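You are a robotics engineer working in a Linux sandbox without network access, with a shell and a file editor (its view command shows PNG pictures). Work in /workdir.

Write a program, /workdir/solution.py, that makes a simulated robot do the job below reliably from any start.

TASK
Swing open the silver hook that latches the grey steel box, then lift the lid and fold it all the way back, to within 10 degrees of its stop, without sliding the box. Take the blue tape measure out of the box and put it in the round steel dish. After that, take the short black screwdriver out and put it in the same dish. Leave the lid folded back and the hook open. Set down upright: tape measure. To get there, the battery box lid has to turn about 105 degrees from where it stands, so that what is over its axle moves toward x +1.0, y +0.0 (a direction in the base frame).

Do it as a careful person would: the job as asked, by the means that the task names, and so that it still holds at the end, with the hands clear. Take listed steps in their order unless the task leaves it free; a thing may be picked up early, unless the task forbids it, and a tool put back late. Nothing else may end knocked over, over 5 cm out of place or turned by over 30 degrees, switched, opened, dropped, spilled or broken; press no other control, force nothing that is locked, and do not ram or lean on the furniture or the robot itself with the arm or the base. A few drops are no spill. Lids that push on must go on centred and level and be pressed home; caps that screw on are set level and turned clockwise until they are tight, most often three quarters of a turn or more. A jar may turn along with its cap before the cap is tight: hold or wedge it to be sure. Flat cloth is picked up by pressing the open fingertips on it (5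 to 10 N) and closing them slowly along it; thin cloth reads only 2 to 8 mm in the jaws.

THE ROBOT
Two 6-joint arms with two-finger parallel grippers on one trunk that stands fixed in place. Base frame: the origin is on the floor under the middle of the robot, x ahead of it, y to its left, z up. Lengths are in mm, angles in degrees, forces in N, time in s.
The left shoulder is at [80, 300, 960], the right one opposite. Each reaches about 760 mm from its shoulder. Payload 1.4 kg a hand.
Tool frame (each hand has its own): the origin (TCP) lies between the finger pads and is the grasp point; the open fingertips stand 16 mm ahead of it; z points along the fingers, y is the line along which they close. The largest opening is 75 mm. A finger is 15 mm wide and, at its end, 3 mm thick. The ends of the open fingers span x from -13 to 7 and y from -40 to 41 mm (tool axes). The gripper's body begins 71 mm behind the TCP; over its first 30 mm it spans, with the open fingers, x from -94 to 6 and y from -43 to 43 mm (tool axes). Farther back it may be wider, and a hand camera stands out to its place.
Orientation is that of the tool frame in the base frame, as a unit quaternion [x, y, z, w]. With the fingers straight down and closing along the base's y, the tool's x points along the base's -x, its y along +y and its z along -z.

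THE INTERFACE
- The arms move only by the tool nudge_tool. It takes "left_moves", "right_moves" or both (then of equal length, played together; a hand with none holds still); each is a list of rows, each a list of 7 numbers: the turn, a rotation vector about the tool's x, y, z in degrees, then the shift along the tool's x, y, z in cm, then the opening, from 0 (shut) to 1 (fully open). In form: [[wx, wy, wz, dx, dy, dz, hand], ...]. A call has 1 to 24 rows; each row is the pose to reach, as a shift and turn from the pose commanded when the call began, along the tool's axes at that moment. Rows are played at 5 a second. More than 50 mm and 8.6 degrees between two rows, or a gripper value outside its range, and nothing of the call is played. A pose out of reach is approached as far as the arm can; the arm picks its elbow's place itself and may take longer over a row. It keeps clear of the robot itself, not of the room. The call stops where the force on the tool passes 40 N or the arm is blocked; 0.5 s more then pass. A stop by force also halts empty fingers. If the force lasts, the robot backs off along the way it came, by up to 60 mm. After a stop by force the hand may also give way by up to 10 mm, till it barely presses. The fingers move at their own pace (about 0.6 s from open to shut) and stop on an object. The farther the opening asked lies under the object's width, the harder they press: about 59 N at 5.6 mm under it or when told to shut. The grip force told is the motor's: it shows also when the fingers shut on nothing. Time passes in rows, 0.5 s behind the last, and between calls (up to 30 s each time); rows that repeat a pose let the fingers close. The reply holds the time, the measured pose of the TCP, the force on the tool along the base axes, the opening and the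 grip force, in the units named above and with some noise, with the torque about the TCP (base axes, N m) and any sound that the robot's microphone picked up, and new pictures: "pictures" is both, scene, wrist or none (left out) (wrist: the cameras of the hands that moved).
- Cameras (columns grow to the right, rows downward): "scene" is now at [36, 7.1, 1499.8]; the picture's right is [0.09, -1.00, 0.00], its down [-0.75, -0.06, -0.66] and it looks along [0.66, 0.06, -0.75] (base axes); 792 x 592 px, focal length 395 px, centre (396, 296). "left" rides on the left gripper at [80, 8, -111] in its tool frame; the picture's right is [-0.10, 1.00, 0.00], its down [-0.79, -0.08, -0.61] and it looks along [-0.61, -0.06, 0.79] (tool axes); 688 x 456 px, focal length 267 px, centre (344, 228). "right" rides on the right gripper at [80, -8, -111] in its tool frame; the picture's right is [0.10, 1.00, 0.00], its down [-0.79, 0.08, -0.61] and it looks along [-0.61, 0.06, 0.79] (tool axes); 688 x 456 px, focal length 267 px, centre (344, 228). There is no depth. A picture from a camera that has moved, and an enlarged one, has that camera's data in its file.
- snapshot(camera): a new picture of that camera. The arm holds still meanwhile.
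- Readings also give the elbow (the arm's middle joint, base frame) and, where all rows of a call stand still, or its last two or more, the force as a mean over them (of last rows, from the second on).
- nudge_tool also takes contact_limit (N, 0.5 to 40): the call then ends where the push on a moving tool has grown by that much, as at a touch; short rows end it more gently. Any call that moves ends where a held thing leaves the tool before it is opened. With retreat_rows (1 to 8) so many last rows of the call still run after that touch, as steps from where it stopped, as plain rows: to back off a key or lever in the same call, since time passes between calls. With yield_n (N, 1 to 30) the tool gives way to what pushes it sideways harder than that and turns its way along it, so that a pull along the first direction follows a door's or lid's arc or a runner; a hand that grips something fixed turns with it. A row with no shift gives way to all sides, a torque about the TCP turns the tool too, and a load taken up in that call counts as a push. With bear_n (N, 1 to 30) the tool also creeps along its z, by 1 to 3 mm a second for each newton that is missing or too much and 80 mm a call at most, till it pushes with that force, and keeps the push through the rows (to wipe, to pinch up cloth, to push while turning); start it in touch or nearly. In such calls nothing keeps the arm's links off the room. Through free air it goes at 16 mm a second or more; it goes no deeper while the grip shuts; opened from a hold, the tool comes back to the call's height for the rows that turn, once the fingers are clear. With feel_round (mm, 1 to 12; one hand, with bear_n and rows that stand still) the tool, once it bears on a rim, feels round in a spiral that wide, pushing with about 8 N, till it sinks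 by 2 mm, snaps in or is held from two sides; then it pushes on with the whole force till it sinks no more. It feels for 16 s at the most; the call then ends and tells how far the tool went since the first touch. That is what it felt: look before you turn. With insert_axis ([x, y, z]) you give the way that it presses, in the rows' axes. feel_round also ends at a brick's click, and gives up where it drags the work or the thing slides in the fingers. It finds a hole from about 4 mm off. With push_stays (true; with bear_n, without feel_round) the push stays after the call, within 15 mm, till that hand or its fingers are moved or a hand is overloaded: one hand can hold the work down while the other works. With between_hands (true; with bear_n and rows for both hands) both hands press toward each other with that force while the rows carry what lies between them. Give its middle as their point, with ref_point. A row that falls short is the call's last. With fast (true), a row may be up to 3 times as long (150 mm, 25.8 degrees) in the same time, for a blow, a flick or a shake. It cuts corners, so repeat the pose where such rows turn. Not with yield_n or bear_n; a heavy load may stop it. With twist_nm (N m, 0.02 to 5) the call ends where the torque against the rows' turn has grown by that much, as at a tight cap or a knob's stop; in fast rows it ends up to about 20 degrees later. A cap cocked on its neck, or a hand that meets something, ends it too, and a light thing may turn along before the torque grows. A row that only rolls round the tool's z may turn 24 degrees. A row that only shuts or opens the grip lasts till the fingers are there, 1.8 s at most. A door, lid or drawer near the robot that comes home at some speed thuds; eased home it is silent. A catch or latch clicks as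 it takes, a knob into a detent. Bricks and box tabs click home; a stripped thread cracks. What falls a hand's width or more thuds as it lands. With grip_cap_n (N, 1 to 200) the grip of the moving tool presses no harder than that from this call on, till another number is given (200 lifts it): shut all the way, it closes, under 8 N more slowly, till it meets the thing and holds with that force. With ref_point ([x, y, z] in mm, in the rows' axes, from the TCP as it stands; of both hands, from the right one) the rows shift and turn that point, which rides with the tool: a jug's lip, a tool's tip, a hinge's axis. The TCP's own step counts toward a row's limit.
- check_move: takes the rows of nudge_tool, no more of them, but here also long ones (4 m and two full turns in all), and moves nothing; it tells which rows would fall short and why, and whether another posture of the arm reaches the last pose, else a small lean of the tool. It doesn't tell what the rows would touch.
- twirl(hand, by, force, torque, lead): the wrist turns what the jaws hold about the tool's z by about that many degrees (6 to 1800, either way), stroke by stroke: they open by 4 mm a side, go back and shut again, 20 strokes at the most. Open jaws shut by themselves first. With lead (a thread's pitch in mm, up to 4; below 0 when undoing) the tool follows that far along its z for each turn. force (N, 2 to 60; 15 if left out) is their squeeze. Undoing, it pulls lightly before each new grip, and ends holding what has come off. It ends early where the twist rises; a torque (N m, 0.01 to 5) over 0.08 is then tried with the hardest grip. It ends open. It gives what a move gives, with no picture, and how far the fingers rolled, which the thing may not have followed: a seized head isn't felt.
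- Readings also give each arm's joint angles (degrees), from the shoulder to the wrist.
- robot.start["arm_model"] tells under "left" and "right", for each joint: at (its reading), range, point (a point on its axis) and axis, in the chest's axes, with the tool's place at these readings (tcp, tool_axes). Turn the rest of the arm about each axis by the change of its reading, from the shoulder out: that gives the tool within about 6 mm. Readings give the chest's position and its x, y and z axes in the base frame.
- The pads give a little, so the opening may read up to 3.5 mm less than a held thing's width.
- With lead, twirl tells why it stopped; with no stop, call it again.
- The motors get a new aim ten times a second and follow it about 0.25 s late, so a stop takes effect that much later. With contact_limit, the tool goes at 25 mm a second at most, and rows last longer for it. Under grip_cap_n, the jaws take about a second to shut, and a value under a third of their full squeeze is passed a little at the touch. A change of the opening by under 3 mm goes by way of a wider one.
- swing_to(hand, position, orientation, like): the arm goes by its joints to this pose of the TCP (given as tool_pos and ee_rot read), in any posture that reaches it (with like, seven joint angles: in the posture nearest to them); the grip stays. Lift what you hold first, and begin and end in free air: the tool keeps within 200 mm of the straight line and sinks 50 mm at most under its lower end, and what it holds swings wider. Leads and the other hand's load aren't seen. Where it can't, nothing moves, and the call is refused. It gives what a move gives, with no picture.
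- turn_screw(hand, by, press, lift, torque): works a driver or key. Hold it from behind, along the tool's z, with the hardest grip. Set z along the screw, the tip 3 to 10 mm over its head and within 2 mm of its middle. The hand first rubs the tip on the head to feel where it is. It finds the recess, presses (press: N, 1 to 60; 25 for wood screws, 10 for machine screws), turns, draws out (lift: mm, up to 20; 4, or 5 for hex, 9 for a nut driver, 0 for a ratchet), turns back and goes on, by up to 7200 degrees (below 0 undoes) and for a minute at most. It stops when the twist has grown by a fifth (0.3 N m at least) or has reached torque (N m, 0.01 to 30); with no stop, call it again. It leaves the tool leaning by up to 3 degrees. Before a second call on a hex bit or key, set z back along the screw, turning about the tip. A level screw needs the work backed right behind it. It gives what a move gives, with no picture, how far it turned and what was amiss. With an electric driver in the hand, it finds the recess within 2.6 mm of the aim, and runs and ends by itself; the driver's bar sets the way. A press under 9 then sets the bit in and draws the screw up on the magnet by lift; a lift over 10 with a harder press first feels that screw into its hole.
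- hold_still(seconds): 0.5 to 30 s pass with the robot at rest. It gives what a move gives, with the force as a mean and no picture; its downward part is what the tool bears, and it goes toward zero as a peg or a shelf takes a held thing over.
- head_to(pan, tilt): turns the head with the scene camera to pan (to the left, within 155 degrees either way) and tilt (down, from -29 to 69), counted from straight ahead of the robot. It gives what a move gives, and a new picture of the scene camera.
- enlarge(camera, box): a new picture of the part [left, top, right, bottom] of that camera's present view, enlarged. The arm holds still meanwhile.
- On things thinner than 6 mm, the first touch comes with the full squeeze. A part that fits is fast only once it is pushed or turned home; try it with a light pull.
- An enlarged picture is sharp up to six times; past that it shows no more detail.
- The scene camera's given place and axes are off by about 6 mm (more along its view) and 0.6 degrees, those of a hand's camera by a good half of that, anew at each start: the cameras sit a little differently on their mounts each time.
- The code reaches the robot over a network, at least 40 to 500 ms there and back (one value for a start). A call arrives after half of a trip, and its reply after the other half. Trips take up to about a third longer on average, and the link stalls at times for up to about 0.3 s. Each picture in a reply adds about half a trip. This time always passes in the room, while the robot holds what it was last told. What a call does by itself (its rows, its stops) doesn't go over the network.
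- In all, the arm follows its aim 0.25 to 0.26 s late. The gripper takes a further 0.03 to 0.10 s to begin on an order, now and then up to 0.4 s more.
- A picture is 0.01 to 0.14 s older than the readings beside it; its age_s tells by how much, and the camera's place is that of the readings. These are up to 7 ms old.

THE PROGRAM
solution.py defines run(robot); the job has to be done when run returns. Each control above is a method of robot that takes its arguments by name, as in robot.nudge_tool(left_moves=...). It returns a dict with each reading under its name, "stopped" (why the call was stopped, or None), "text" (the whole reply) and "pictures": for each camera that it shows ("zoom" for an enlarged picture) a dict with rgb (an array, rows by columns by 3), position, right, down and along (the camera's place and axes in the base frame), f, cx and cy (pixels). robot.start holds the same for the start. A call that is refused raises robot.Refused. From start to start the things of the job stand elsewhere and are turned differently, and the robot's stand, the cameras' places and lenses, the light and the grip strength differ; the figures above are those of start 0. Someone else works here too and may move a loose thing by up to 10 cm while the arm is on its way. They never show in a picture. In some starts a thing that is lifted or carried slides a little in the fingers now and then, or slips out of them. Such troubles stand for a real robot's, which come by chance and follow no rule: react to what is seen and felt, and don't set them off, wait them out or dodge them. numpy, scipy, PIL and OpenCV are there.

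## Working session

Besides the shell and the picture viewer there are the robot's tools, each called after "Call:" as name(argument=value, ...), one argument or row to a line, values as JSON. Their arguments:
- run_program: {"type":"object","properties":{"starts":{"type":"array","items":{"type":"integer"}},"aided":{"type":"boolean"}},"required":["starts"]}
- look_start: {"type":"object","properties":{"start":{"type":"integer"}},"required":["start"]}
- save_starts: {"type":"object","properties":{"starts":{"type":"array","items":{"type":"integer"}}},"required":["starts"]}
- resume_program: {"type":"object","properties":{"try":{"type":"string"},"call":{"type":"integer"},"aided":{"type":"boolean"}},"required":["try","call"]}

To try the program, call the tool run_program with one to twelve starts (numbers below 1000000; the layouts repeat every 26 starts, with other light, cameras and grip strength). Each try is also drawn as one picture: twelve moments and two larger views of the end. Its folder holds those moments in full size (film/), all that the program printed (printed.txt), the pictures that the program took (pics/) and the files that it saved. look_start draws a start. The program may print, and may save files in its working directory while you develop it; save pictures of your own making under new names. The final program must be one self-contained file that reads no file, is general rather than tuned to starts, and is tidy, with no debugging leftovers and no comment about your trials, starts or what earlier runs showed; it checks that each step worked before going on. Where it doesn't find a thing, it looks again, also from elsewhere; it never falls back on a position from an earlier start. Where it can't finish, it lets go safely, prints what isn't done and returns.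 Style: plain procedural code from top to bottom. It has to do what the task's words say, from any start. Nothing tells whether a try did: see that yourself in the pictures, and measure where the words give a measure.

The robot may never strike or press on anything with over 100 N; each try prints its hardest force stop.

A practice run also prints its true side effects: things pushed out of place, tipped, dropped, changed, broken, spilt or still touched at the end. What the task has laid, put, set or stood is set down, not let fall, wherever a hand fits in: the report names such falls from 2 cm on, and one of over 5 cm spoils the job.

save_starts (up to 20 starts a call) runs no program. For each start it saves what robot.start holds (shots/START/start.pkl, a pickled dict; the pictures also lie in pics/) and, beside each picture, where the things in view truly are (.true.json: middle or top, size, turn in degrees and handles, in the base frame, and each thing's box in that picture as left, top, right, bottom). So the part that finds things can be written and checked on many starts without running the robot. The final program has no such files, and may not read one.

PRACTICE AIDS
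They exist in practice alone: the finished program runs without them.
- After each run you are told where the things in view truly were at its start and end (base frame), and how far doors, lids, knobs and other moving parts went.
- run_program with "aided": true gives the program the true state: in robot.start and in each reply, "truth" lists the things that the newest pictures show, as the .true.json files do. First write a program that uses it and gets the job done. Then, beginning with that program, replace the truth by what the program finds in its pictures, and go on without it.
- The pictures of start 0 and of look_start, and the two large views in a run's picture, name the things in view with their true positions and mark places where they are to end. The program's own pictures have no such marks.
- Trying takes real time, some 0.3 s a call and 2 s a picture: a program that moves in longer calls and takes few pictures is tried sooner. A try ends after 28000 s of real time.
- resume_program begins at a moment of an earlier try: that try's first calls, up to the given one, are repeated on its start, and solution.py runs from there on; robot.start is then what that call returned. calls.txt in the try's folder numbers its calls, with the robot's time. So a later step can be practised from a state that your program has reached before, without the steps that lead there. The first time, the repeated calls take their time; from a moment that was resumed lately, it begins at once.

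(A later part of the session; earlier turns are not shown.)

Call:
run_program(
  starts=[1,4],
  aided=true,
)

```text
start 1: the program ran to its end; ended at 290 s after 174 calls; force stops 0; side effects: none; picture: runs/007_start1/film.png
truly, at the start (base frame, mm): battery box hook middle [401.0, -7.0, 880.0], turned to 0.0 degrees (shut 0.0, open 70.0); battery box lid middle [508.0, 1.0, 904.0], turned to -0.0 degrees (shut 0.0, open 105.0); steel parts dish middle [514.0, -420.0, 781.0], turned -12.0 degrees; sanding block middle [480.0, 350.0, 775.0], turned -90.0 degrees; marker pen middle [668.0, -340.0, 769.0], turned -87.0 degrees; 4 mm hex key middle [680.0, 185.0, 762.0], turned -70.0 degrees; steel battery box middle [510.0, 0.0, 821.0], turned -90.0 degrees; grey propeller middle [722.0, -350.0, 765.0], turned -84.0 degrees; orange propeller middle [782.0, -345.0, 765.0], turned -94.0 degrees; big battery middle [780.0, 420.0, 781.0], turned 148.0 degrees; small battery middle [735.0, 70.0, 778.0], turned 178.0 degrees; cell checker middle [732.0, -60.0, 773.0], turned -82.0 degrees; logger's USB plug middle [807.0, 201.0, 764.0], turned 96.0 degrees; spinner nut middle [752.0, 561.0, 874.0], turned -134.0 degrees; black propeller middle [761.0, 553.0, 874.0], turned -134.0 degrees; motor bell middle [777.0, 537.0, 874.0], turned to 0.0 degrees (shut 0.0, open 360.0)
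truly, at the end (base frame, mm): battery box hook middle [401.0, -26.0, 857.0], turned to 70.0 degrees (shut 0.0, open 70.0); battery box lid middle [658.0, 1.0, 980.0], turned to 105.0 degrees (shut 0.0, open 105.0); tape measure middle [525.0, -447.0, 807.0], turned -166.0 degrees; dish top [514.0, -420.0, 774.0], turned -12.0 degrees; stubby screwdriver middle [496.0, -419.0, 790.0], turned -130.0 degrees; steel parts dish middle [514.0, -420.0, 781.0], turned -12.0 degrees
truly, parts that move: battery box hook turns from 0 (shut) to 70 (open) degrees: 0 at the start, 0 to 70 on the way, 70 at the end; battery box lid turns from 0 (shut) to 105 (open) degrees: -0 at the start, -0 to 105 on the way, 105 at the end; motor bell turns from 0 (shut) to 360 (open) degrees: 0 at the start, 0 to 0 on the way, 0 at the end; cell key slides from 0 (shut) to 2 (open) mm: -0 at the start, -0 to -0 on the way, -0 at the end
in dish [np.True_, np.True_]

start 4: the program crashed; ended at 162 s after 95 calls; force stops 0; side effects: none; picture: runs/007_start4/film.png
truly, at the start (base frame, mm): battery box hook middle [491.0, 65.0, 880.0], turned to 0.0 degrees (shut 0.0, open 70.0); battery box lid middle [573.0, -5.0, 904.0], turned to -0.0 degrees (shut 0.0, open 105.0); tape measure middle [530.0, -35.0, 797.0], turned -135.0 degrees; dish top [346.0, -270.0, 774.0], turned 33.0 degrees; steel parts dish middle [346.0, -270.0, 781.0], turned 33.0 degrees; marker pen middle [444.0, -359.0, 769.0], turned -132.0 degrees; grey propeller middle [475.0, -404.0, 765.0], turned -129.0 degrees; orange propeller middle [521.0, -443.0, 765.0], turned -139.0 degrees; washer middle [487.0, -555.0, 761.0], turned -135.0 degrees; cell key middle [677.0, -199.0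, 783.0], slid to -0.0 (shut 0.0, open 2.0); washer middle [521.0, -571.0, 761.0], turned -135.0 degrees; cell checker middle [687.0, -207.0, 773.0], turned -127.0 degrees; steel battery box middle [573.0, -7.0, 821.0], turned -135.0 degrees; charger's balance board middle [742.0, -339.0, 772.0], turned -145.0 degrees; balance board lead middle [740.0, -422.0, 770.0]; fireproof charging slab top [788.0, -301.0, 766.0], turned -135.0 degrees
truly, at the end (base frame, mm): battery box hook middle [478.0, 52.0, 857.0], turned to 70.0 degrees (shut 0.0, open 70.0); battery box lid middle [572.0, -5.0, 904.0], turned to -0.0 degrees (shut 0.0, open 105.0); dish top [346.0, -270.0, 774.0], turned 33.0 degrees; steel parts dish middle [346.0, -270.0, 781.0], turned 33.0 degrees
truly, parts that move: battery box hook turns from 0 (shut) to 70 (open) degrees: 0 at the start, 0 to 70 on the way, 70 at the end; battery box lid turns from 0 (shut) to 105 (open) degrees: -0 at the start, -0 to 4.6 on the way, -0 at the end; cell key slides from 0 (shut) to 2 (open) mm: -0 at the start, -0 to -0 on the way, -0 at the end
Traceback (most recent call last):
  File "solution.py", line 1824, in run
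    _run(_Spy(robot))
    ~~~~^^^^^^^^^^^^^
  File "solution.py", line 1686, in run
    open_lid(rig)
    ~~~~~~~~^^^^^
  File "solution.py", line 1295, in open_lid
    raise GiveUp("the lid does not open")
<run_path>.GiveUp: the lid does not open
```

```bash
cd /workdir; ls dev runs; wc -l dev/p*.py dev/devwrap.py
```

```text
dev:
build.sh
devwrap.py
fing.py
fing2.py
handviz.py
handviz2.py
kin_probe.py
lib.py
mont.py
p0_head.py
p1_arm.py
p2_vis.py
p3_box.py
p4_world.py
p50_scene.py
p55_things.py
p6_move.py
p7_look.py
p80_box.py
p86_plan.py
p88_carry.py
p9_run.py
rect.py
t_carry.py
t_fit.py
t_kin.py
t_lid.py
t_plan.py
t_plate.py
t_rect2.py
t_scene.py
t_shape.py
util.py

runs:
003_start1
004_start1
005_start5
006_start1
007_start1
007_start4
   95 dev/p0_head.py
   92 dev/p1_arm.py
  173 dev/p2_vis.py
   85 dev/p3_box.py
  168 dev/p4_world.py
   76 dev/p50_scene.py
  170 dev/p55_things.py
  113 dev/p6_move.py
  122 dev/p7_look.py
  201 dev/p80_box.py
  168 dev/p86_plan.py
  206 dev/p88_carry.py
   22 dev/p9_run.py
  136 dev/devwrap.py
 1827 total
```

```bash
cd /workdir/dev; cat p0_head.py p1_arm.py p2_vis.py
```

```text
"""Unlatch and open the steel box, then move the tape measure and the screwdriver to the dish.

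Lengths are in mm and angles in degrees. The box frame has its origin on the floor under the
middle of the box; u runs from the front to the hinges, v to the left and z up.
"""
import cv2
import numpy as np
from scipy import ndimage
from scipy.spatial.transform import Rotation

TABLE = 760.0
RIM = 883.0
LID_TOP = 908.0
HINGE = np.array([102.0, 0.0, 884.0])
HOOK_PIVOT = np.array([-106.0, 0.0, 855.0])
LID_STOP = 105.0
LID_TIPPED = 90.0
HOOK_STOP = 70.0
UP = np.array([0.0, 0.0, 1.0])
SIDE = {"left": 1.0, "right": -1.0}
OTHER = {"left": "right", "right": "left"}
RANDOM = np.random.default_rng(0)


class GiveUp(Exception):
    """A step cannot be finished."""


# ---------------------------------------------------------------- geometry

def frame(rotation=None, origin=(0, 0, 0)):
    T = np.eye(4)
    if rotation is not None:
        T[:3, :3] = rotation
    T[:3, 3] = origin
    return T


def spin(vector):
    """Rotation matrix of a rotation vector in degrees."""
    return Rotation.from_rotvec(np.asarray(vector, float), degrees=True).as_matrix()


def spin_of(matrix):
    return Rotation.from_matrix(matrix).as_rotvec(degrees=True)


def turn_about(point, vector):
    R = spin(vector)
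    return frame(R, point - R @ point)


def apply(T, points):
    return np.asarray(points, float) @ T[:3, :3].T + T[:3, 3]


def inv(T):
    return frame(T[:3, :3].T, -T[:3, :3].T @ T[:3, 3])


def norm(vectors):
    return np.linalg.norm(vectors, axis=-1)


def unit(vectors):
    vectors = np.asarray(vectors, float)
    return vectors / (norm(vectors)[..., None] + 1e-12)


def wrap(angle, period=360.0):
    return (angle + period / 2) % period - period / 2


def flat_frame(x, y, yaw, z=0.0):
    return frame(spin([0, 0, yaw]), (x, y, z))


def frames(rotations, origins):
    shape = np.broadcast_shapes(rotations.shape[:-2], np.shape(origins)[:-1])
    T = np.zeros(shape + (4, 4))
    T[..., :3, :3], T[..., :3, 3], T[..., 3, 3] = rotations, origins, 1
    return T


def combinations(*ranges):
    return np.stack(np.meshgrid(*ranges, indexing="ij"), axis=-1).reshape(-1, len(ranges)).astype(float)


def lid_frame(angle):
    return turn_about(HINGE, [0, angle, 0])


def hook_frame(angle):
    return turn_about(HOOK_PIVOT, [angle, 0, 0])


# ---------------------------------------------------------------- the arms' kinematics and shape

BASE_Y, BASE_X, SHOULDER_R, SHOULDER_Z = 300.0, 60.0, 20.0, 960.0
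UPPER_ARM, FOREARM, FOREARM_BEND, WRIST_LINK = 264.0, np.hypot(245.0, 60.0), np.arctan2(60.0, 245.0), 74.0
WRIST_IN_TOOL = np.array([-44.0, 0.0, -166.3])
JOINT_LOW = np.array([-148.0, -88.0, 2.0, -88.0, 2.0, -118.0])
JOINT_HIGH = np.array([173.0, 118.0, 175.0, 88.0, 178.0, 118.0])


def arm_chain(hand, joints):
    """Shoulder, elbow, wrist pitch joint and wrist centre, and the tool's pose, for rows of joint angles."""
    q = np.radians(np.asarray(joints, float))
    side = SIDE[hand]
    heading = -side * q[..., 0]
    zero = np.zeros_like(heading)
    out = np.stack([np.cos(heading), np.sin(heading), zero], axis=-1)
    across = np.stack([-np.sin(heading), np.cos(heading), zero], axis=-1)

    def leaning(angle):
        return np.sin(angle)[..., None] * out + np.cos(angle)[..., None] * UP

    shoulder = np.array([BASE_X, side * BASE_Y, SHOULDER_Z]) + SHOULDER_R * out
    elbow = shoulder + UPPER_ARM * leaning(q[..., 1])
    pitch_joint = elbow + FOREARM * leaning(q[..., 1] + q[..., 2] - FOREARM_BEND)
    pitch = q[..., 1] + q[..., 2] + q[..., 3]
    wrist = pitch_joint + WRIST_LINK * leaning(pitch)
    yaw, roll = (side * (q[..., 4] - np.pi / 2))[..., None], (-side * q[..., 5])[..., None]
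    z = np.cos(yaw) * leaning(pitch) + np.sin(yaw) * across
    x = leaning(pitch + np.pi / 2)
    x = np.cos(roll) * x + np.sin(roll) * np.cross(z, x)
    T = np.zeros(heading.shape + (4, 4))
    T[..., :3, :3] = np.stack([x, np.cross(z, x), z], axis=-1)
    T[..., :3, 3] = wrist - T[..., :3, :3] @ WRIST_IN_TOOL
    T[..., 3, 3] = 1
    return np.stack([shoulder, elbow, pitch_joint, wrist], axis=-2), T


def tool_at(hand, joints):
    return arm_chain(hand, joints)[1]


def joints_for(hand, T):
    """Joint angles for tool poses (elbow up), and how many degrees they keep from the nearest limit."""
    side = SIDE[hand]
    x, z = T[..., :3, 0], T[..., :3, 2]
    wrist = T[..., :3, 3] + T[..., :3, :3] @ WRIST_IN_TOOL - (BASE_X, side * BASE_Y, SHOULDER_Z)
    heading = np.arctan2(wrist[..., 1], wrist[..., 0])
    zero = np.zeros_like(heading)
    out = np.stack([np.cos(heading), np.sin(heading), zero], axis=-1)
    across = np.stack([-np.sin(heading), np.cos(heading), zero], axis=-1)
    pitch = wrap(np.arctan2((z * out).sum(axis=-1), z[..., 2]) - 2.0, 2 * np.pi) + 2.0
    yaw = np.arcsin(np.clip((z * across).sum(axis=-1), -1, 1))
    level_x = np.cos(pitch)[..., None] * out - np.sin(pitch)[..., None] * UP
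    roll = np.arctan2((x * np.cross(z, level_x)).sum(axis=-1), (x * level_x).sum(axis=-1))
    r = np.hypot(wrist[..., 0], wrist[..., 1]) - SHOULDER_R - WRIST_LINK * np.sin(pitch)
    h = wrist[..., 2] - WRIST_LINK * np.cos(pitch)
    cosine = (r * r + h * h - UPPER_ARM ** 2 - FOREARM ** 2) / (2 * UPPER_ARM * FOREARM)
    bend = np.arccos(np.clip(cosine, -1, 1))
    lift = np.arctan2(r, h) - np.arctan2(FOREARM * np.sin(bend), UPPER_ARM + FOREARM * np.cos(bend))
    elbow = bend + FOREARM_BEND
    q = np.degrees(np.stack([-side * heading, lift, elbow, pitch - lift - elbow, side * yaw + np.pi / 2, -side * roll], axis=-1))
    room = np.minimum(q - JOINT_LOW, JOINT_HIGH - q).min(axis=-1)
    room = np.minimum(room, np.where(cosine < 1, np.degrees(bend) - 12, -12 - 100 * (cosine - 1)))
    room = np.minimum(room, 70 - np.degrees(np.abs(yaw)))
    return q, np.minimum(room, (np.hypot(wrist[..., 0], wrist[..., 1]) - 90) / 3)


# Cuts through a finger: z, its far end in x, and its thickness.
FINGER_CUTS = [(16, -9, 3), (0, -21, 5), (-13, -35, 7), (-30, -58, 15), (-38, -92, 19), (-47, -92, 22), (-68, -92, 24)]


def corners_of(low, high):
    return np.array([(x, y, z) for x in (low[0], high[0]) for y in (low[1], high[1]) for z in (low[2], high[2])], float)


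def hand_pieces(opening):
    """Convex pieces of the gripper in its tool frame."""
    pieces = [corners_of((-94, -44, -90), (7, 44, -60)), corners_of((-74, -30, -200), (-14, 30, -90))]
    for side in (1, -1):
        cuts = [[(x, side * (opening / 2 + y), z) for x in (far, 7) for y in (0, thick)] for z, far, thick in FINGER_CUTS]
        pieces += [np.array(a + b, float) for a, b in zip(cuts, cuts[1:])]
    return pieces


def camera_mount(hand):
    """The nominal pose of a hand's camera in its tool frame."""
    side = SIDE[hand]
    right, along = np.array([-0.0976 * side, 0.9952, 0.0]), np.array([-0.6091, -0.0597 * side, 0.7909])
    axes = Rotation.from_matrix(np.array([right, np.cross(along, right), along]).T).as_matrix()
    return frame(axes, (80.4, 7.9 * side, -110.7))


# ---------------------------------------------------------------- fitting edges to pictures

STEP, WARM_LEFT, LINE = 0, 1, 2


def make_view(picture):
    """A picture with its camera's pose and the channels in which edges are sought."""
    rgb = picture["rgb"].astype(np.float32)
    log = np.log(cv2.GaussianBlur(rgb, (0, 0), 0.8) + 25.0)
    axes = np.array([picture["right"], picture["down"], picture["along"]], float).T
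    return {
        "rgb": rgb,
        "light": log.mean(axis=2),
        "warm": log[..., 0] - log[..., 2],
        "pose": frame(Rotation.from_matrix(axes).as_matrix(), picture["position"]),
        "f": float(picture["f"]),
        "centre": np.array([picture["cx"], picture["cy"]], float) - 0.5,
        "hidden": np.zeros(rgb.shape[:2], np.uint8),
    }


def coarser(view, focal_length):
    """The view reduced to a focal length, if it is finer than that."""
    scale = focal_length / view["f"]
    if scale >= 1:
        return view
    small = {key: cv2.resize(view[key], None, fx=scale, fy=scale, interpolation=cv2.INTER_AREA) for key in ("rgb", "light", "warm", "hidden")}
    small.update({key: cv2.GaussianBlur(small[key], (0, 0), 0.8 * np.sqrt(1 - scale ** 2)) for key in ("light", "warm")})
    return dict(view, **small, f=focal_length, centre=(view["centre"] + 0.5) * scale - 0.5)


def pixels(view, local):
    """Pixels of points that are given in the camera's own axes."""
    return view["f"] * local[..., :2] / np.maximum(local[..., 2:], 1.0) + view["centre"]


def project(view, points):
    return pixels(view, apply(inv(view["pose"]), points))


def on_plane(view, pix, height):
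    """Where the rays through some pixels meet a level plane."""
    pix = np.asarray(pix, float)
    rays = np.concatenate([(pix - view["centre"]) / view["f"], np.ones(pix.shape[:-1] + (1,))], axis=-1)
    rays = rays @ view["pose"][:3, :3].T
    eye = view["pose"][:3, 3]
    return eye + rays * ((height - eye[2]) / np.minimum(rays[..., 2], -1e-3))[..., None]


def sample(image, pix):
    pix = np.asarray(pix, np.float32)
    flat = pix.reshape(-1, 2)
    flat = np.pad(flat, ((0, -len(flat) % 512 + 512), (0, 0))).reshape(-1, 512, 2)
    values = cv2.remap(image, flat, None, cv2.INTER_LINEAR, borderMode=cv2.BORDER_REPLICATE)
    return values.reshape((-1,) + image.shape[2:])[:pix.size // 2].reshape(pix.shape[:-1] + image.shape[2:])


def in_sight(view, pix):
    height, width = view["hidden"].shape
    inside = (pix[..., 0] > 2) & (pix[..., 0] < width - 3) & (pix[..., 1] > 2) & (pix[..., 1] < height - 3)
    return inside & (sample(view["hidden"], pix) == 0)


def outline(corners, kind, spacing, closed=False):
    """Samples along a polygon, as rows of place, direction and kind of edge."""
    corners = np.array(corners, float)
    ends = np.roll(corners, -1, axis=0) if closed else corners[1:]
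    rows = []
    for a, b in zip(corners, ends):
        count = max(1, int(round(norm(b - a) / spacing)))
        for share in (np.arange(count) + 0.5) / count:
            rows.append(np.r_[a + share * (b - a), unit(b - a), kind])
    return np.array(rows)


def moved(T, edges):
    return np.hstack([apply(T, edges[:, :3]), edges[:, 3:6] @ T[:3, :3].T, edges[:, 6:]])


def shaded(eye, points, blocks):
    """Which points lie behind one of the blocks (frame, low corner, high corner)."""
    behind = np.zeros(len(points), bool)
    for T, low, high in blocks:
        start = apply(inv(T), eye)
        way = apply(inv(T), points) - start + 1e-9
        a, b = (np.add(low, 0.3) - start) / way, (np.subtract(high, 0.3) - start) / way
        enter, leave = np.minimum(a, b).max(axis=1), np.maximum(a, b).min(axis=1)
        behind |= (enter < leave) & (enter < 1) & (leave > 0)
    return behind


def edge_response(view, pix, normals, kinds, reach):
    """How much each place across the expected edges looks like such an edge (0 to 1)."""
    offsets = np.arange(-reach - 2, reach + 3)
    across = pix[:, None] + offsets[None, :, None] * normals[:, None]
    light, warm = sample(view["light"], across), sample(view["warm"], across)
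    d_light, d_warm = light[:, 3:-1] - light[:, 1:-3], warm[:, 3:-1] - warm[:, 1:-3]
    strength = np.hypot(d_light, d_warm)
    gate = np.clip((warm[:, 4:] - warm[:, :-4]) / 0.2, 0, 1)
    line = np.abs(light[:, 2:-2] - (light[:, 4:] + light[:, :-4]) / 2) - np.abs(light[:, 4:] - light[:, :-4]) / 2
    kinds = kinds[:, None]
    strength = np.where(kinds == WARM_LEFT, strength * gate, np.where(kinds == LINE, 2 * np.maximum(line, 0), strength))
    strength = np.maximum(strength - 0.015, 0)
    return strength / (strength + 0.08) * in_sight(view, across[:, 2:-2])


def linearise(view, model, x, sigma):
    """Visible edge samples of a model, and how they shift across themselves with its parameters."""
    edges, seen = model(x, True)
    pix = pixels(view, edges[:, :3])
    seen = seen & (edges[:, 2] > 20) & in_sight(view, pix)
    edges, pix = edges[seen], pix[seen]
    along = unit(pixels(view, edges[:, :3] + edges[:, 3:6]) - pix)
    normals = np.stack([along[:, 1], -along[:, 0]], axis=1)
    slopes = np.zeros((len(pix), len(x)))
    for i, step in enumerate(np.diag(sigma * 0.01)):
        shifted = pixels(view, model(x + step, False)[0][seen, :3])
        slopes[:, i] = ((shifted - pix) * normals).sum(axis=1) * 100
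    return pix, normals, edges[:, 6], slopes


def search_edges(view, model, x, mean, sigma):
    """Coarse stage of a fit: a shrinking random search over the edge responses."""
    pix, normals, kinds, slopes = linearise(view, model, x, sigma)
    if len(pix) < 8:
        return x
    spread = np.median(norm(slopes))
    reach = int(np.clip(3.5 * spread, 6, 90))
    response = edge_response(view, pix, normals, kinds, reach)
    rows = np.arange(len(pix))[None]
    offset = (x - mean) / sigma
    best = np.zeros((1, len(x)))
    for scale in (1.0, 0.5, 0.3, 0.15, 0.08, 0.04):
        width = max(0.8, 0.3 * scale * spread)
        table = ndimage.gaussian_filter1d(ndimage.maximum_filter1d(response, int(width) * 2 + 1, axis=1), width * 0.7, axis=1)
        table = np.pad(table - 0.7 * table.mean(axis=1, keepdims=True), ((0, 0), (1, 1)))
        count = 500 * len(x)
        tries = best[RANDOM.integers(len(best), size=count)] + RANDOM.normal(size=(count, len(x))) * scale
        tries = np.vstack([best, tries])
        places = np.clip(np.rint(tries @ slopes.T).astype(int) + reach + 1, 0, 2 * reach + 2)
        score = table[rows, places].mean(axis=1) - 0.004 * ((tries + offset) ** 2).sum(axis=1)
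        best = tries[np.argsort(-score)[:40]]
    return x + best[0] * sigma


def fit_edges(view, model, mean, sigma, search=2):
    """Parameters at which a model's edges lie on the picture's.

    model(x, with_visibility) gives edge samples in the camera's axes and which of them can be seen.
    Returns the parameters, the share of the samples that found an edge, their number and the
    parameters' standard errors.
    """
    mean, sigma = np.array(mean, float), np.array(sigma, float)
    x = mean.copy()
    for _ in range(search):
        x = search_edges(view, model, x, mean, sigma)
    for width in (2.5, 2.0, 1.5, 1.2, 1.0):
        pix, normals, kinds, slopes = linearise(view, model, x, sigma)
        if len(pix) < 8:
            return x, 0.0, len(pix), sigma
        response = edge_response(view, pix, normals, kinds, 7)
        rows = np.arange(len(pix))
        peaks = (response[:, 1:-1] >= response[:, :-2]) & (response[:, 1:-1] >= response[:, 2:])
        at = (response[:, 1:-1] * peaks * np.exp(-0.5 * (np.arange(-6, 7) / (2 * width)) ** 2)).argmax(axis=1) + 1
        a, b, c = (response[rows, at + k] / (1.0 - response[rows, at + k]) for k in (-1, 0, 1))
        miss = at - 7 + np.clip(0.5 * (a - c) / np.minimum(a - 2 * b + c, -1e-6), -0.5, 0.5)
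        weight = response[rows, at] * peaks[rows, at - 1] / (1 + (miss / width) ** 2) ** 2
        normal = (slopes.T * weight) @ slopes / 2 + np.eye(len(x))
        x = x + sigma * np.linalg.solve(normal, (slopes.T * weight) @ miss / 2 - (x - mean) / sigma)
    found = (np.abs(miss) < 1.5) & (response[rows, at] > 0.15) & peaks[rows, at - 1]
    return x, float(found.mean()), len(pix), sigma * np.sqrt(np.diag(np.linalg.inv(normal)))
```

```bash
cd /workdir/dev; cat p3_box.py p4_world.py p50_scene.py
```

```text
# ---------------------------------------------------------------- what the box looks like

def rectangle(axis, level, low, high):
    """Corners of a rectangle that lies square to one axis."""
    return [np.insert(np.array(c, float), axis, level) for c in (low, (low[0], high[1]), high, (high[0], low[1]))]


def walls(low, high):
    return [((-100, -195, low), (-97, 195, high)), ((97, -195, low), (100, 195, high)),
            ((-100, -195, low), (100, -192, high)), ((-100, 192, low), (100, 195, high))]


def box_blocks(lid_angle):
    """The box as blocks (frame, low corner, high corner) that hide what lies behind them."""
    if lid_angle == 0:
        return [(np.eye(4), (-100, -195, TABLE), (100, 195, LID_TOP)), (np.eye(4), (-120, 60, 899), (-100, 130, 902))]
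    body = walls(TABLE, RIM) + [((-100, -195, TABLE), (100, 195, BOX_FLOOR))]
    lid = walls(884, LID_TOP) + [((-100, -195, 905), (100, 195, LID_TOP))]
    return [(np.eye(4), *block) for block in body] + [(lid_frame(lid_angle), *block) for block in lid]


def lid_edges(angle):
    rings = [rectangle(2, 884, (-100, -195), (100, 195)), rectangle(2, 905, (-97, -192), (97, 192)), rectangle(2, LID_TOP, (-100, -195), (100, 195))]
    lip = outline([(-101, 60, 900), (-120, 60, 900), (-120, 130, 900), (-101, 130, 900)], STEP, 6)
    return moved(lid_frame(angle), np.vstack([outline(ring, STEP, 10, True) for ring in rings] + [lip]))


def box_edges(lid_angle):
    """Edge samples of the box, with its lid shut or open."""
    parts = [outline(rectangle(2, TABLE, (-100, -195), (100, 195)), WARM_LEFT, 8, True),
             outline(rectangle(0, -100.4, (55, 809), (165, 839)), WARM_LEFT, 5, True)]
    for u, v in ((-100, -195), (-100, 195), (100, -195), (100, 195)):
        parts.append(outline([(u, v, TABLE + 3), (u, v, RIM - 3)], STEP, 6))
    if lid_angle == 0:
        parts.append(outline(rectangle(2, RIM + 0.7, (-100, -195), (100, 195)), LINE, 9, True))
        parts.append(outline(rectangle(2, LID_TOP, (-100, -195), (100, 195)), STEP, 8, True))
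        parts.append(outline([(-101, 60, 902), (-120, 60, 902), (-120, 130, 902), (-101, 130, 902)], STEP, 6))
    else:
        parts += [outline(rectangle(2, RIM, (-u, -v), (u, v)), STEP, 8, True) for u, v in ((100, 195), (97, 192))]
        parts += [outline(rectangle(2, BOX_FLOOR, (-97, -192), (97, 192)), STEP, 10, True), lid_edges(lid_angle)]
    return np.vstack(parts)


HOOK_PLATE = [(-13, 848), (-13, 904), (7, 904), (7, 897.5), (-5.5, 897.5), (-5.5, 862), (7, 862), (7, 848)]
HOOK_TAB = [(-13.3, 877), (-13.3, 897), (-8.3, 897), (-8.3, 877)]
HOOK_PARTS = [((-109, -13, 848), (-103, -5.5, 904)), ((-109, -13, 897.5), (-103, 7, 904)), ((-109, -13, 848), (-103, 7, 862)),
              ((-124, -13.3, 877), (-108, -8.3, 897))]


def hook_edges():
    """Edge samples of the shut hook."""
    parts = []
    for corners, front, back in ((HOOK_PLATE, -109, -103), (HOOK_TAB, -124, -109)):
        parts += [outline([(u, v, z) for v, z in corners], STEP, 3, True) for u in (front, back)]
        parts += [outline([(front, v, z), (back, v, z)], STEP, 3) for v, z in corners]
    return np.vstack(parts)


def nudged(T, x):
    """A pose turned about its own origin by x[:3] and shifted by x[3:]."""
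    return frame(spin(x[:3]) @ T[:3, :3], T[:3, 3] + x[3:])


def finger_edges(opening):
    """The fingers' outline as their own camera sees it, in the tool frame."""
    parts = []
    for side in (1, -1):
        back = [(6.8, side * (opening / 2 + y), z) for y, z in ((2.4, 13.3), (4.7, 0.3), (7.0, -12.7), (21.7, -46.7))]
        pad = [(x, side * (opening / 2 + 0.8), z) for x, z in ((-10.6, 13.3), (-20.2, 2.3), (-27.7, -9.7), (-35.6, -21.7))]
        tip = [(5.8, side * (opening / 2 + y), 15.8) for y in (1.0, 2.8)]
        parts += [outline(back, STEP, 3), outline(pad, STEP, 3), outline(tip, STEP, 0.5)]
    return np.vstack(parts)


def hide(view, pieces, margin):
    """Marks the pixels that some convex pieces cover."""
    to_camera = inv(view["pose"])
    for piece in pieces:
        local = apply(to_camera, piece)
        if (local[:, 2] > 15).sum() > 2:
            hull = cv2.convexHull(np.clip(pixels(view, local[local[:, 2] > 15]), -8000, 8000).astype(np.int32))
            cv2.fillConvexPoly(view["hidden"], hull, 1)
            cv2.polylines(view["hidden"], [hull], True, 1, 2 * margin)


# ---------------------------------------------------------------- clearance and free paths

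DISH_RADIUS, DISH_RIM, DISH_FLOOR = 75.0, 802.0, 774.0
BOX_FLOOR = 764.0
# A thing's frame lies under its middle as it should stand or lie, with x along its length.
TAPE, DRIVER = "tape measure", "screwdriver"
THING_BLOCKS = {TAPE: [((-36, -16, 0), (36, 16, 48)), ((-26, -16, 48), (26, 16, 66))],
                DRIVER: [((-47, -17, 0), (5, 17, 33)), ((5, -3, 13), (47, 3, 19))]}
LID_BLOCKS = [((-100, -195, 884), (100, 195, LID_TOP)), ((-120, 60, 899), (-100, 130, 902)), ((-113, -4, 890), (-100, 4, 897))]
HOOK_BLOCKS = [((-109, -13, 848), (-100, 7, 904)), ((-124, -13.3, 877), (-109, -8.3, 897))]
# Beside and behind the strip of bench on which the job lies, other things stand: keep above them.
CLUTTER_BLOCKS = [((125, -900, 700), (1200, 900, 825)), ((-200, 235, 700), (125, 900, 800)),
                  ((110, 400, 700), (1200, 900, 965)), ((330, -900, 700), (1200, 900, 900))]
TRUNK_BLOCKS = [((-80, -415, 860), (152, 415, 895)), ((-80, -45, 860), (15, 45, 1560)),
                ((15, 255, 860), (120, 345, 1000)), ((15, -345, 860), (120, -255, 1000))]


def line_of(a, b, spacing):
    a, b = np.array(a, float), np.array(b, float)
    return a + np.linspace(0, 1, int(np.ceil(norm(b - a) / spacing)) + 1)[:, None] * (b - a)


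def finger_points(opening, spacing=7.0):
    """Points along the edges of both fingers, in the tool frame."""
    points = []
    for side in (1, -1):
        cuts = np.array([[(x, side * (opening / 2 + y), z) for x in (far, 7) for y in (0, thick)] for z, far, thick in FINGER_CUTS])
        for a, b in zip(cuts, cuts[1:]):
            points += [line_of(p, q, spacing if p[2] > -20 else 2 * spacing)[:-1] for p, q in zip(a, b)]
        points += [line_of(cut[1], cut[3], 2 * spacing)[1:-1] for cut in cuts]
    return np.vstack(points)


def palm_balls(hand):
    """The gripper's body and its camera as balls (x, y, z, radius) in the tool frame."""
    balls = [(x, y, -75, 14) for x in (-82, -56, -30, -5) for y in (-32, -11, 11, 32)]
    balls += [(-44, 0, z, 32) for z in (-105, -135, -165)] + [(-80, 0, -105, 14), (85, 8 * SIDE[hand], -120, 21)]
    return np.array(balls + [(x, 4 * SIDE[hand], -123, 8) for x in range(-5, 70, 12)], float)


def hand_balls(hand, opening):
    fingers = finger_points(opening)
    return np.vstack([np.c_[fingers, np.zeros(len(fingers))], palm_balls(hand)])


def arm_balls(hand, joints):
    """Centres and radii of balls that cover the arm from the elbow to the wrist."""
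    chain = arm_chain(hand, joints)[0]
    shoulder, elbow, pitch_joint, wrist = (chain[..., i, :] for i in range(4))
    motor = unit(np.cross(wrist - pitch_joint, np.cross(UP, elbow - shoulder + pitch_joint - shoulder)))
    centres = [shoulder + (elbow - shoulder) * 0.7, elbow, pitch_joint, wrist, wrist + 50 * motor]
    centres += [elbow + (pitch_joint - elbow) * share for share in (0.2, 0.4, 0.6, 0.8)]
    return np.stack(centres, axis=-2), np.array([45, 60, 45, 38, 45, 48, 45, 42, 42], float)


def block_distance(columns, low, high):
    x, y, z = (np.abs(column - (a + b) / 2) - (b - a) / 2 for column, a, b in zip(columns, low, high))
    outside = np.sqrt(np.maximum(x, 0) ** 2 + np.maximum(y, 0) ** 2 + np.maximum(z, 0) ** 2)
    return outside + np.minimum(np.maximum(np.maximum(x, y), z), 0)


def blocks_distance(points, T, blocks):
    local = apply(inv(T), points.reshape(-1, 3)).T.astype(np.float32, order="C")
    return np.min([block_distance(local, low, high) for low, high in blocks], axis=0).reshape(points.shape[:-1])


def dish_distance(world, points):
    radius, over = norm(points[..., :2] - world["dish"]), points[..., 2] - DISH_RIM
    wall = np.maximum(radius - DISH_RADIUS, 69 + 0.25 * np.minimum(over, 0) - radius)
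    return np.hypot(np.maximum(wall, 0), np.maximum(over, 0)) + np.minimum(np.maximum(wall, over), 0)


def centres_of(poses, balls):
    return balls[:, :3] @ poses[:, :3, :3].transpose(0, 2, 1) + poses[:, None, :3, 3]


def wall_distance(world, points):
    u, v, z = np.moveaxis(apply(inv(world["box"]), points).astype(np.float32), -1, 0)
    du, dv = np.abs(u) - 98.5, np.abs(v) - 193.5
    across = np.hypot(np.maximum(du, 0), np.maximum(dv, 0)) + np.minimum(np.maximum(du, dv), 0)
    return np.hypot(np.maximum(np.abs(across) - 1.5, 0), np.maximum(z - RIM, 0))


def room_distance(world, points, without=()):
    """Distance of points (base frame) from everything but the arms and the parts named in without."""
    box = world["box"]
    parts = [wall_distance(world, points), blocks_distance(points, box, CLUTTER_BLOCKS), blocks_distance(points, np.eye(4), TRUNK_BLOCKS) - 6]
    if "floor" not in without:
        parts.append(points[..., 2] - BOX_FLOOR)
    if "lid" not in without:
        parts.append(blocks_distance(points, box @ lid_frame(world["lid"]), LID_BLOCKS))
    if "hook" not in without:
        parts.append(blocks_distance(points, box @ hook_frame(world["hook"]), HOOK_BLOCKS))
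    if world["dish"] is not None and "dish" not in without:
        parts.append(dish_distance(world, points))
    for name, T in world["things"].items():
        if name not in without:
            parts.append(blocks_distance(points, T, THING_BLOCKS[name]))
    return np.min(parts, axis=0)


def clearance(world, hand, tools, balls, without=()):
    """Least gap between the arm (with these balls on its tool) and the room, for each tool pose."""
    joints = joints_for(hand, tools)[0]
    centres, radii = arm_balls(hand, joints)
    points = np.concatenate([centres_of(tools, balls), centres], axis=1)
    radii = np.r_[balls[:, 3], radii]
    gap = (room_distance(world, points, without) - radii).min(axis=1)
    other = OTHER[hand]
    other_centres, other_radii = arm_balls(other, world["joints"][other])
    other_hand = apply(tool_at(other, world["joints"][other]), [(-40, 0, -50), (-44, 0, -120), (85, 0, -120)])
    other_centres, other_radii = np.vstack([other_centres, other_hand]), np.r_[other_radii, 90, 50, 30]
    apart = norm(points[:, radii > 13, None] - other_centres) - radii[radii > 13, None] - other_radii
    return np.minimum(gap, apart.min(axis=(1, 2)) - 30)


def joint_line(a, b, spacing=2.0):
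    return a + np.linspace(0, 1, int(np.ceil(np.abs((b - a) * (1, 1, 0.8, 0.5, 0.4, 0.3)).max() / spacing)) + 2)[:, None] * (b - a)


def free_path(world, hand, start, goal, balls, margin):
    """Corners of a path in joint angles that keeps clear of the room, or None."""
    ends = tool_at(hand, np.array([start, goal]))
    end_gaps = clearance(world, hand, ends, balls)
    least_room = min(4.0, joints_for(hand, ends)[1].min() - 1)

    def is_free(a, b):
        tools = tool_at(hand, joint_line(a, b))
        if joints_for(hand, tools)[1].min() < least_room:
            return False
        needed = np.minimum(margin, (end_gaps - 3 + 0.2 * norm(tools[:, None, :3, 3] - ends[:, :3, 3])).min(axis=1))
        return all((clearance(world, hand, tools[k::3], balls) >= needed[k::3]).all() for k in range(min(3, len(tools))))

    def lifted(q):
        for rise in (40, 90, 150, 220):
            T = tool_at(hand, q)
            T[2, 3] += rise
            higher, room = joints_for(hand, T)
            if room > 4:
                yield higher

    trees = [[[start]], [[goal]]]
    guesses = [start, goal, *lifted(start), *lifted(goal)]
    if is_free(start, goal):
        return [start, goal]
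    for attempt in range(350):
        if attempt + 2 < len(guesses):
            aim = guesses[attempt + 2]
        else:
            a, b = (guesses[i] for i in RANDOM.integers(len(guesses), size=2))
            aim = a + RANDOM.random() * (b - a) + RANDOM.normal(size=6) * (0.3 + attempt / 150) * (10, 20, 20, 15, 10, 10)
        reached = []
        for tree in trees:
            branch = min(tree, key=lambda corners: norm(corners[-1] - aim))
            if is_free(branch[-1], aim):
                tree.append(branch + [aim])
                reached.append(tree[-1])
        if len(reached) == 2:
            corners = reached[0] + reached[1][-2::-1]
            path = [start]
            while len(corners) > 1:
                skip = next(k for k in range(len(corners) - 1, 0, -1) if k == 1 or is_free(corners[0], corners[k]))
                corners = corners[skip:]
                path.append(corners[0])
            return path
    return None


# ---------------------------------------------------------------- finding things from the head

def hide_robot(view, world, openings):
    """Marks the pixels of a head picture that the robot's own parts cover."""
    star = 1.05 * unit(np.vstack([np.eye(3), -np.eye(3), corners_of((-1, -1, -1), (1, 1, 1))]))
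    pieces = [corners_of(*TRUNK_BLOCKS[0])]
    for hand, joints in world["joints"].items():
        chain, tool = arm_chain(hand, joints)
        centres, radii = arm_balls(hand, joints)
        pieces += [np.vstack([a + 52 * star, b + 52 * star]) for a, b in zip(chain, chain[1:])]
        pieces += [centre + radius * star for centre, radius in zip(centres, radii)]
        pieces += [apply(tool, piece) for piece in hand_pieces(openings[hand])]
        pieces.append(apply(tool, np.vstack([(85, 0, -120) + 25 * star, (-20, 0, -122) + 10 * star])))
    hide(view, pieces, max(2, int(view["f"] / 120)))


def top_view(view, height, centre, half, cell):
    """The picture's channels laid onto a level plane: rows run along x, columns along y."""
    steps = np.arange(-half, half + cell, cell)
    x, y = np.meshgrid(centre[0] + steps, centre[1] + steps, indexing="ij")
    pix = project(view, np.stack([x, y, np.full_like(x, height)], axis=-1))
    return x, y, sample(view["light"], pix), sample(view["warm"], pix), in_sight(view, pix)


def peaks_of(score, count, apart):
    tops = np.argwhere(score == ndimage.maximum_filter(score, apart))
    return tops[np.argsort(-score[tuple(tops.T)])[:count]]


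def lid_guesses(view):
    """Places and turns at which a plain rectangle as large as the shut lid shows."""
    cell = 5.0
    x, y, light, warm, seen = top_view(view, LID_TOP, (250, 0), 1000, cell)
    slopes = [[cv2.Sobel(channel, cv2.CV_32F, dy, dx, ksize=3) / 4 for channel in (light, warm)] for dx, dy in ((1, 0), (0, 1))]
    slopes = np.array(slopes) * seen
    busy = np.sqrt((slopes ** 2).sum(axis=(0, 1)))
    busy = np.where(seen, busy / (busy + 0.06), 0.3).astype(np.float32)
    offsets = np.stack(np.meshgrid(*[np.arange(-46, 47) * cell] * 2, indexing="ij"), axis=-1)
    turns = np.arange(0, 180, 5.0)
    scores = []
    for turn in np.radians(turns):
        axes = np.array([[np.cos(turn), np.sin(turn)], [-np.sin(turn), np.cos(turn)]])
        beyond = np.abs(offsets @ axes.T) - (100, 195)
        inside = (beyond.max(axis=-1) < -14).astype(np.float32)
        score = -cv2.filter2D(busy, -1, inside / inside.sum())
        for k in (0, 1):
            edge = np.hypot(*np.tensordot(axes[k], slopes, 1)).astype(np.float32)
            edge = cv2.dilate(edge / (edge + 0.15), np.ones((3, 3), np.uint8))
            border = ((np.abs(beyond[..., k]) < 3) & (beyond[..., 1 - k] < 0)).astype(np.float32)
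            score += 0.5 * cv2.filter2D(edge, -1, border / border.sum())
        scores.append(score)
    return [(x[i, j], y[i, j], turns[k]) for k, i, j in peaks_of(np.array(scores), 5, 11)]


def fit_box_from_head(view, place, lid_angle=0, camera_doubt=1.0):
    """The box's frame near a guessed place, the share of its edges found, and their number."""
    edges, blocks = box_edges(lid_angle), box_blocks(lid_angle)

    def cameras(x):
        box = flat_frame(*x[:3])
        return box, inv(box) @ nudged(view["pose"], x[3:])

    def model(x, with_visibility):
        camera = cameras(x)[1]
        return moved(inv(camera), edges), with_visibility and ~shaded(camera[:3, 3], edges[:, :3], blocks)

    x, share, count, _ = fit_edges(view, model, np.r_[place, np.zeros(6)], np.r_[10, 10, 3, camera_doubt * np.repeat([0.5, 4], 3)])
    return x[:3], nudged(view["pose"], x[3:]), share, count


def find_box(view):
    """Fits of the shut box, the best first: place, true camera pose, share of the edges found, their number."""
    fits = [fit_box_from_head(view, (x, y, turn + flip)) for x, y, turn in lid_guesses(view)[:3] for flip in (0, -180)]
    return sorted(fits, key=lambda fit: -(fit[2] - 0.5) * fit[3])
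```

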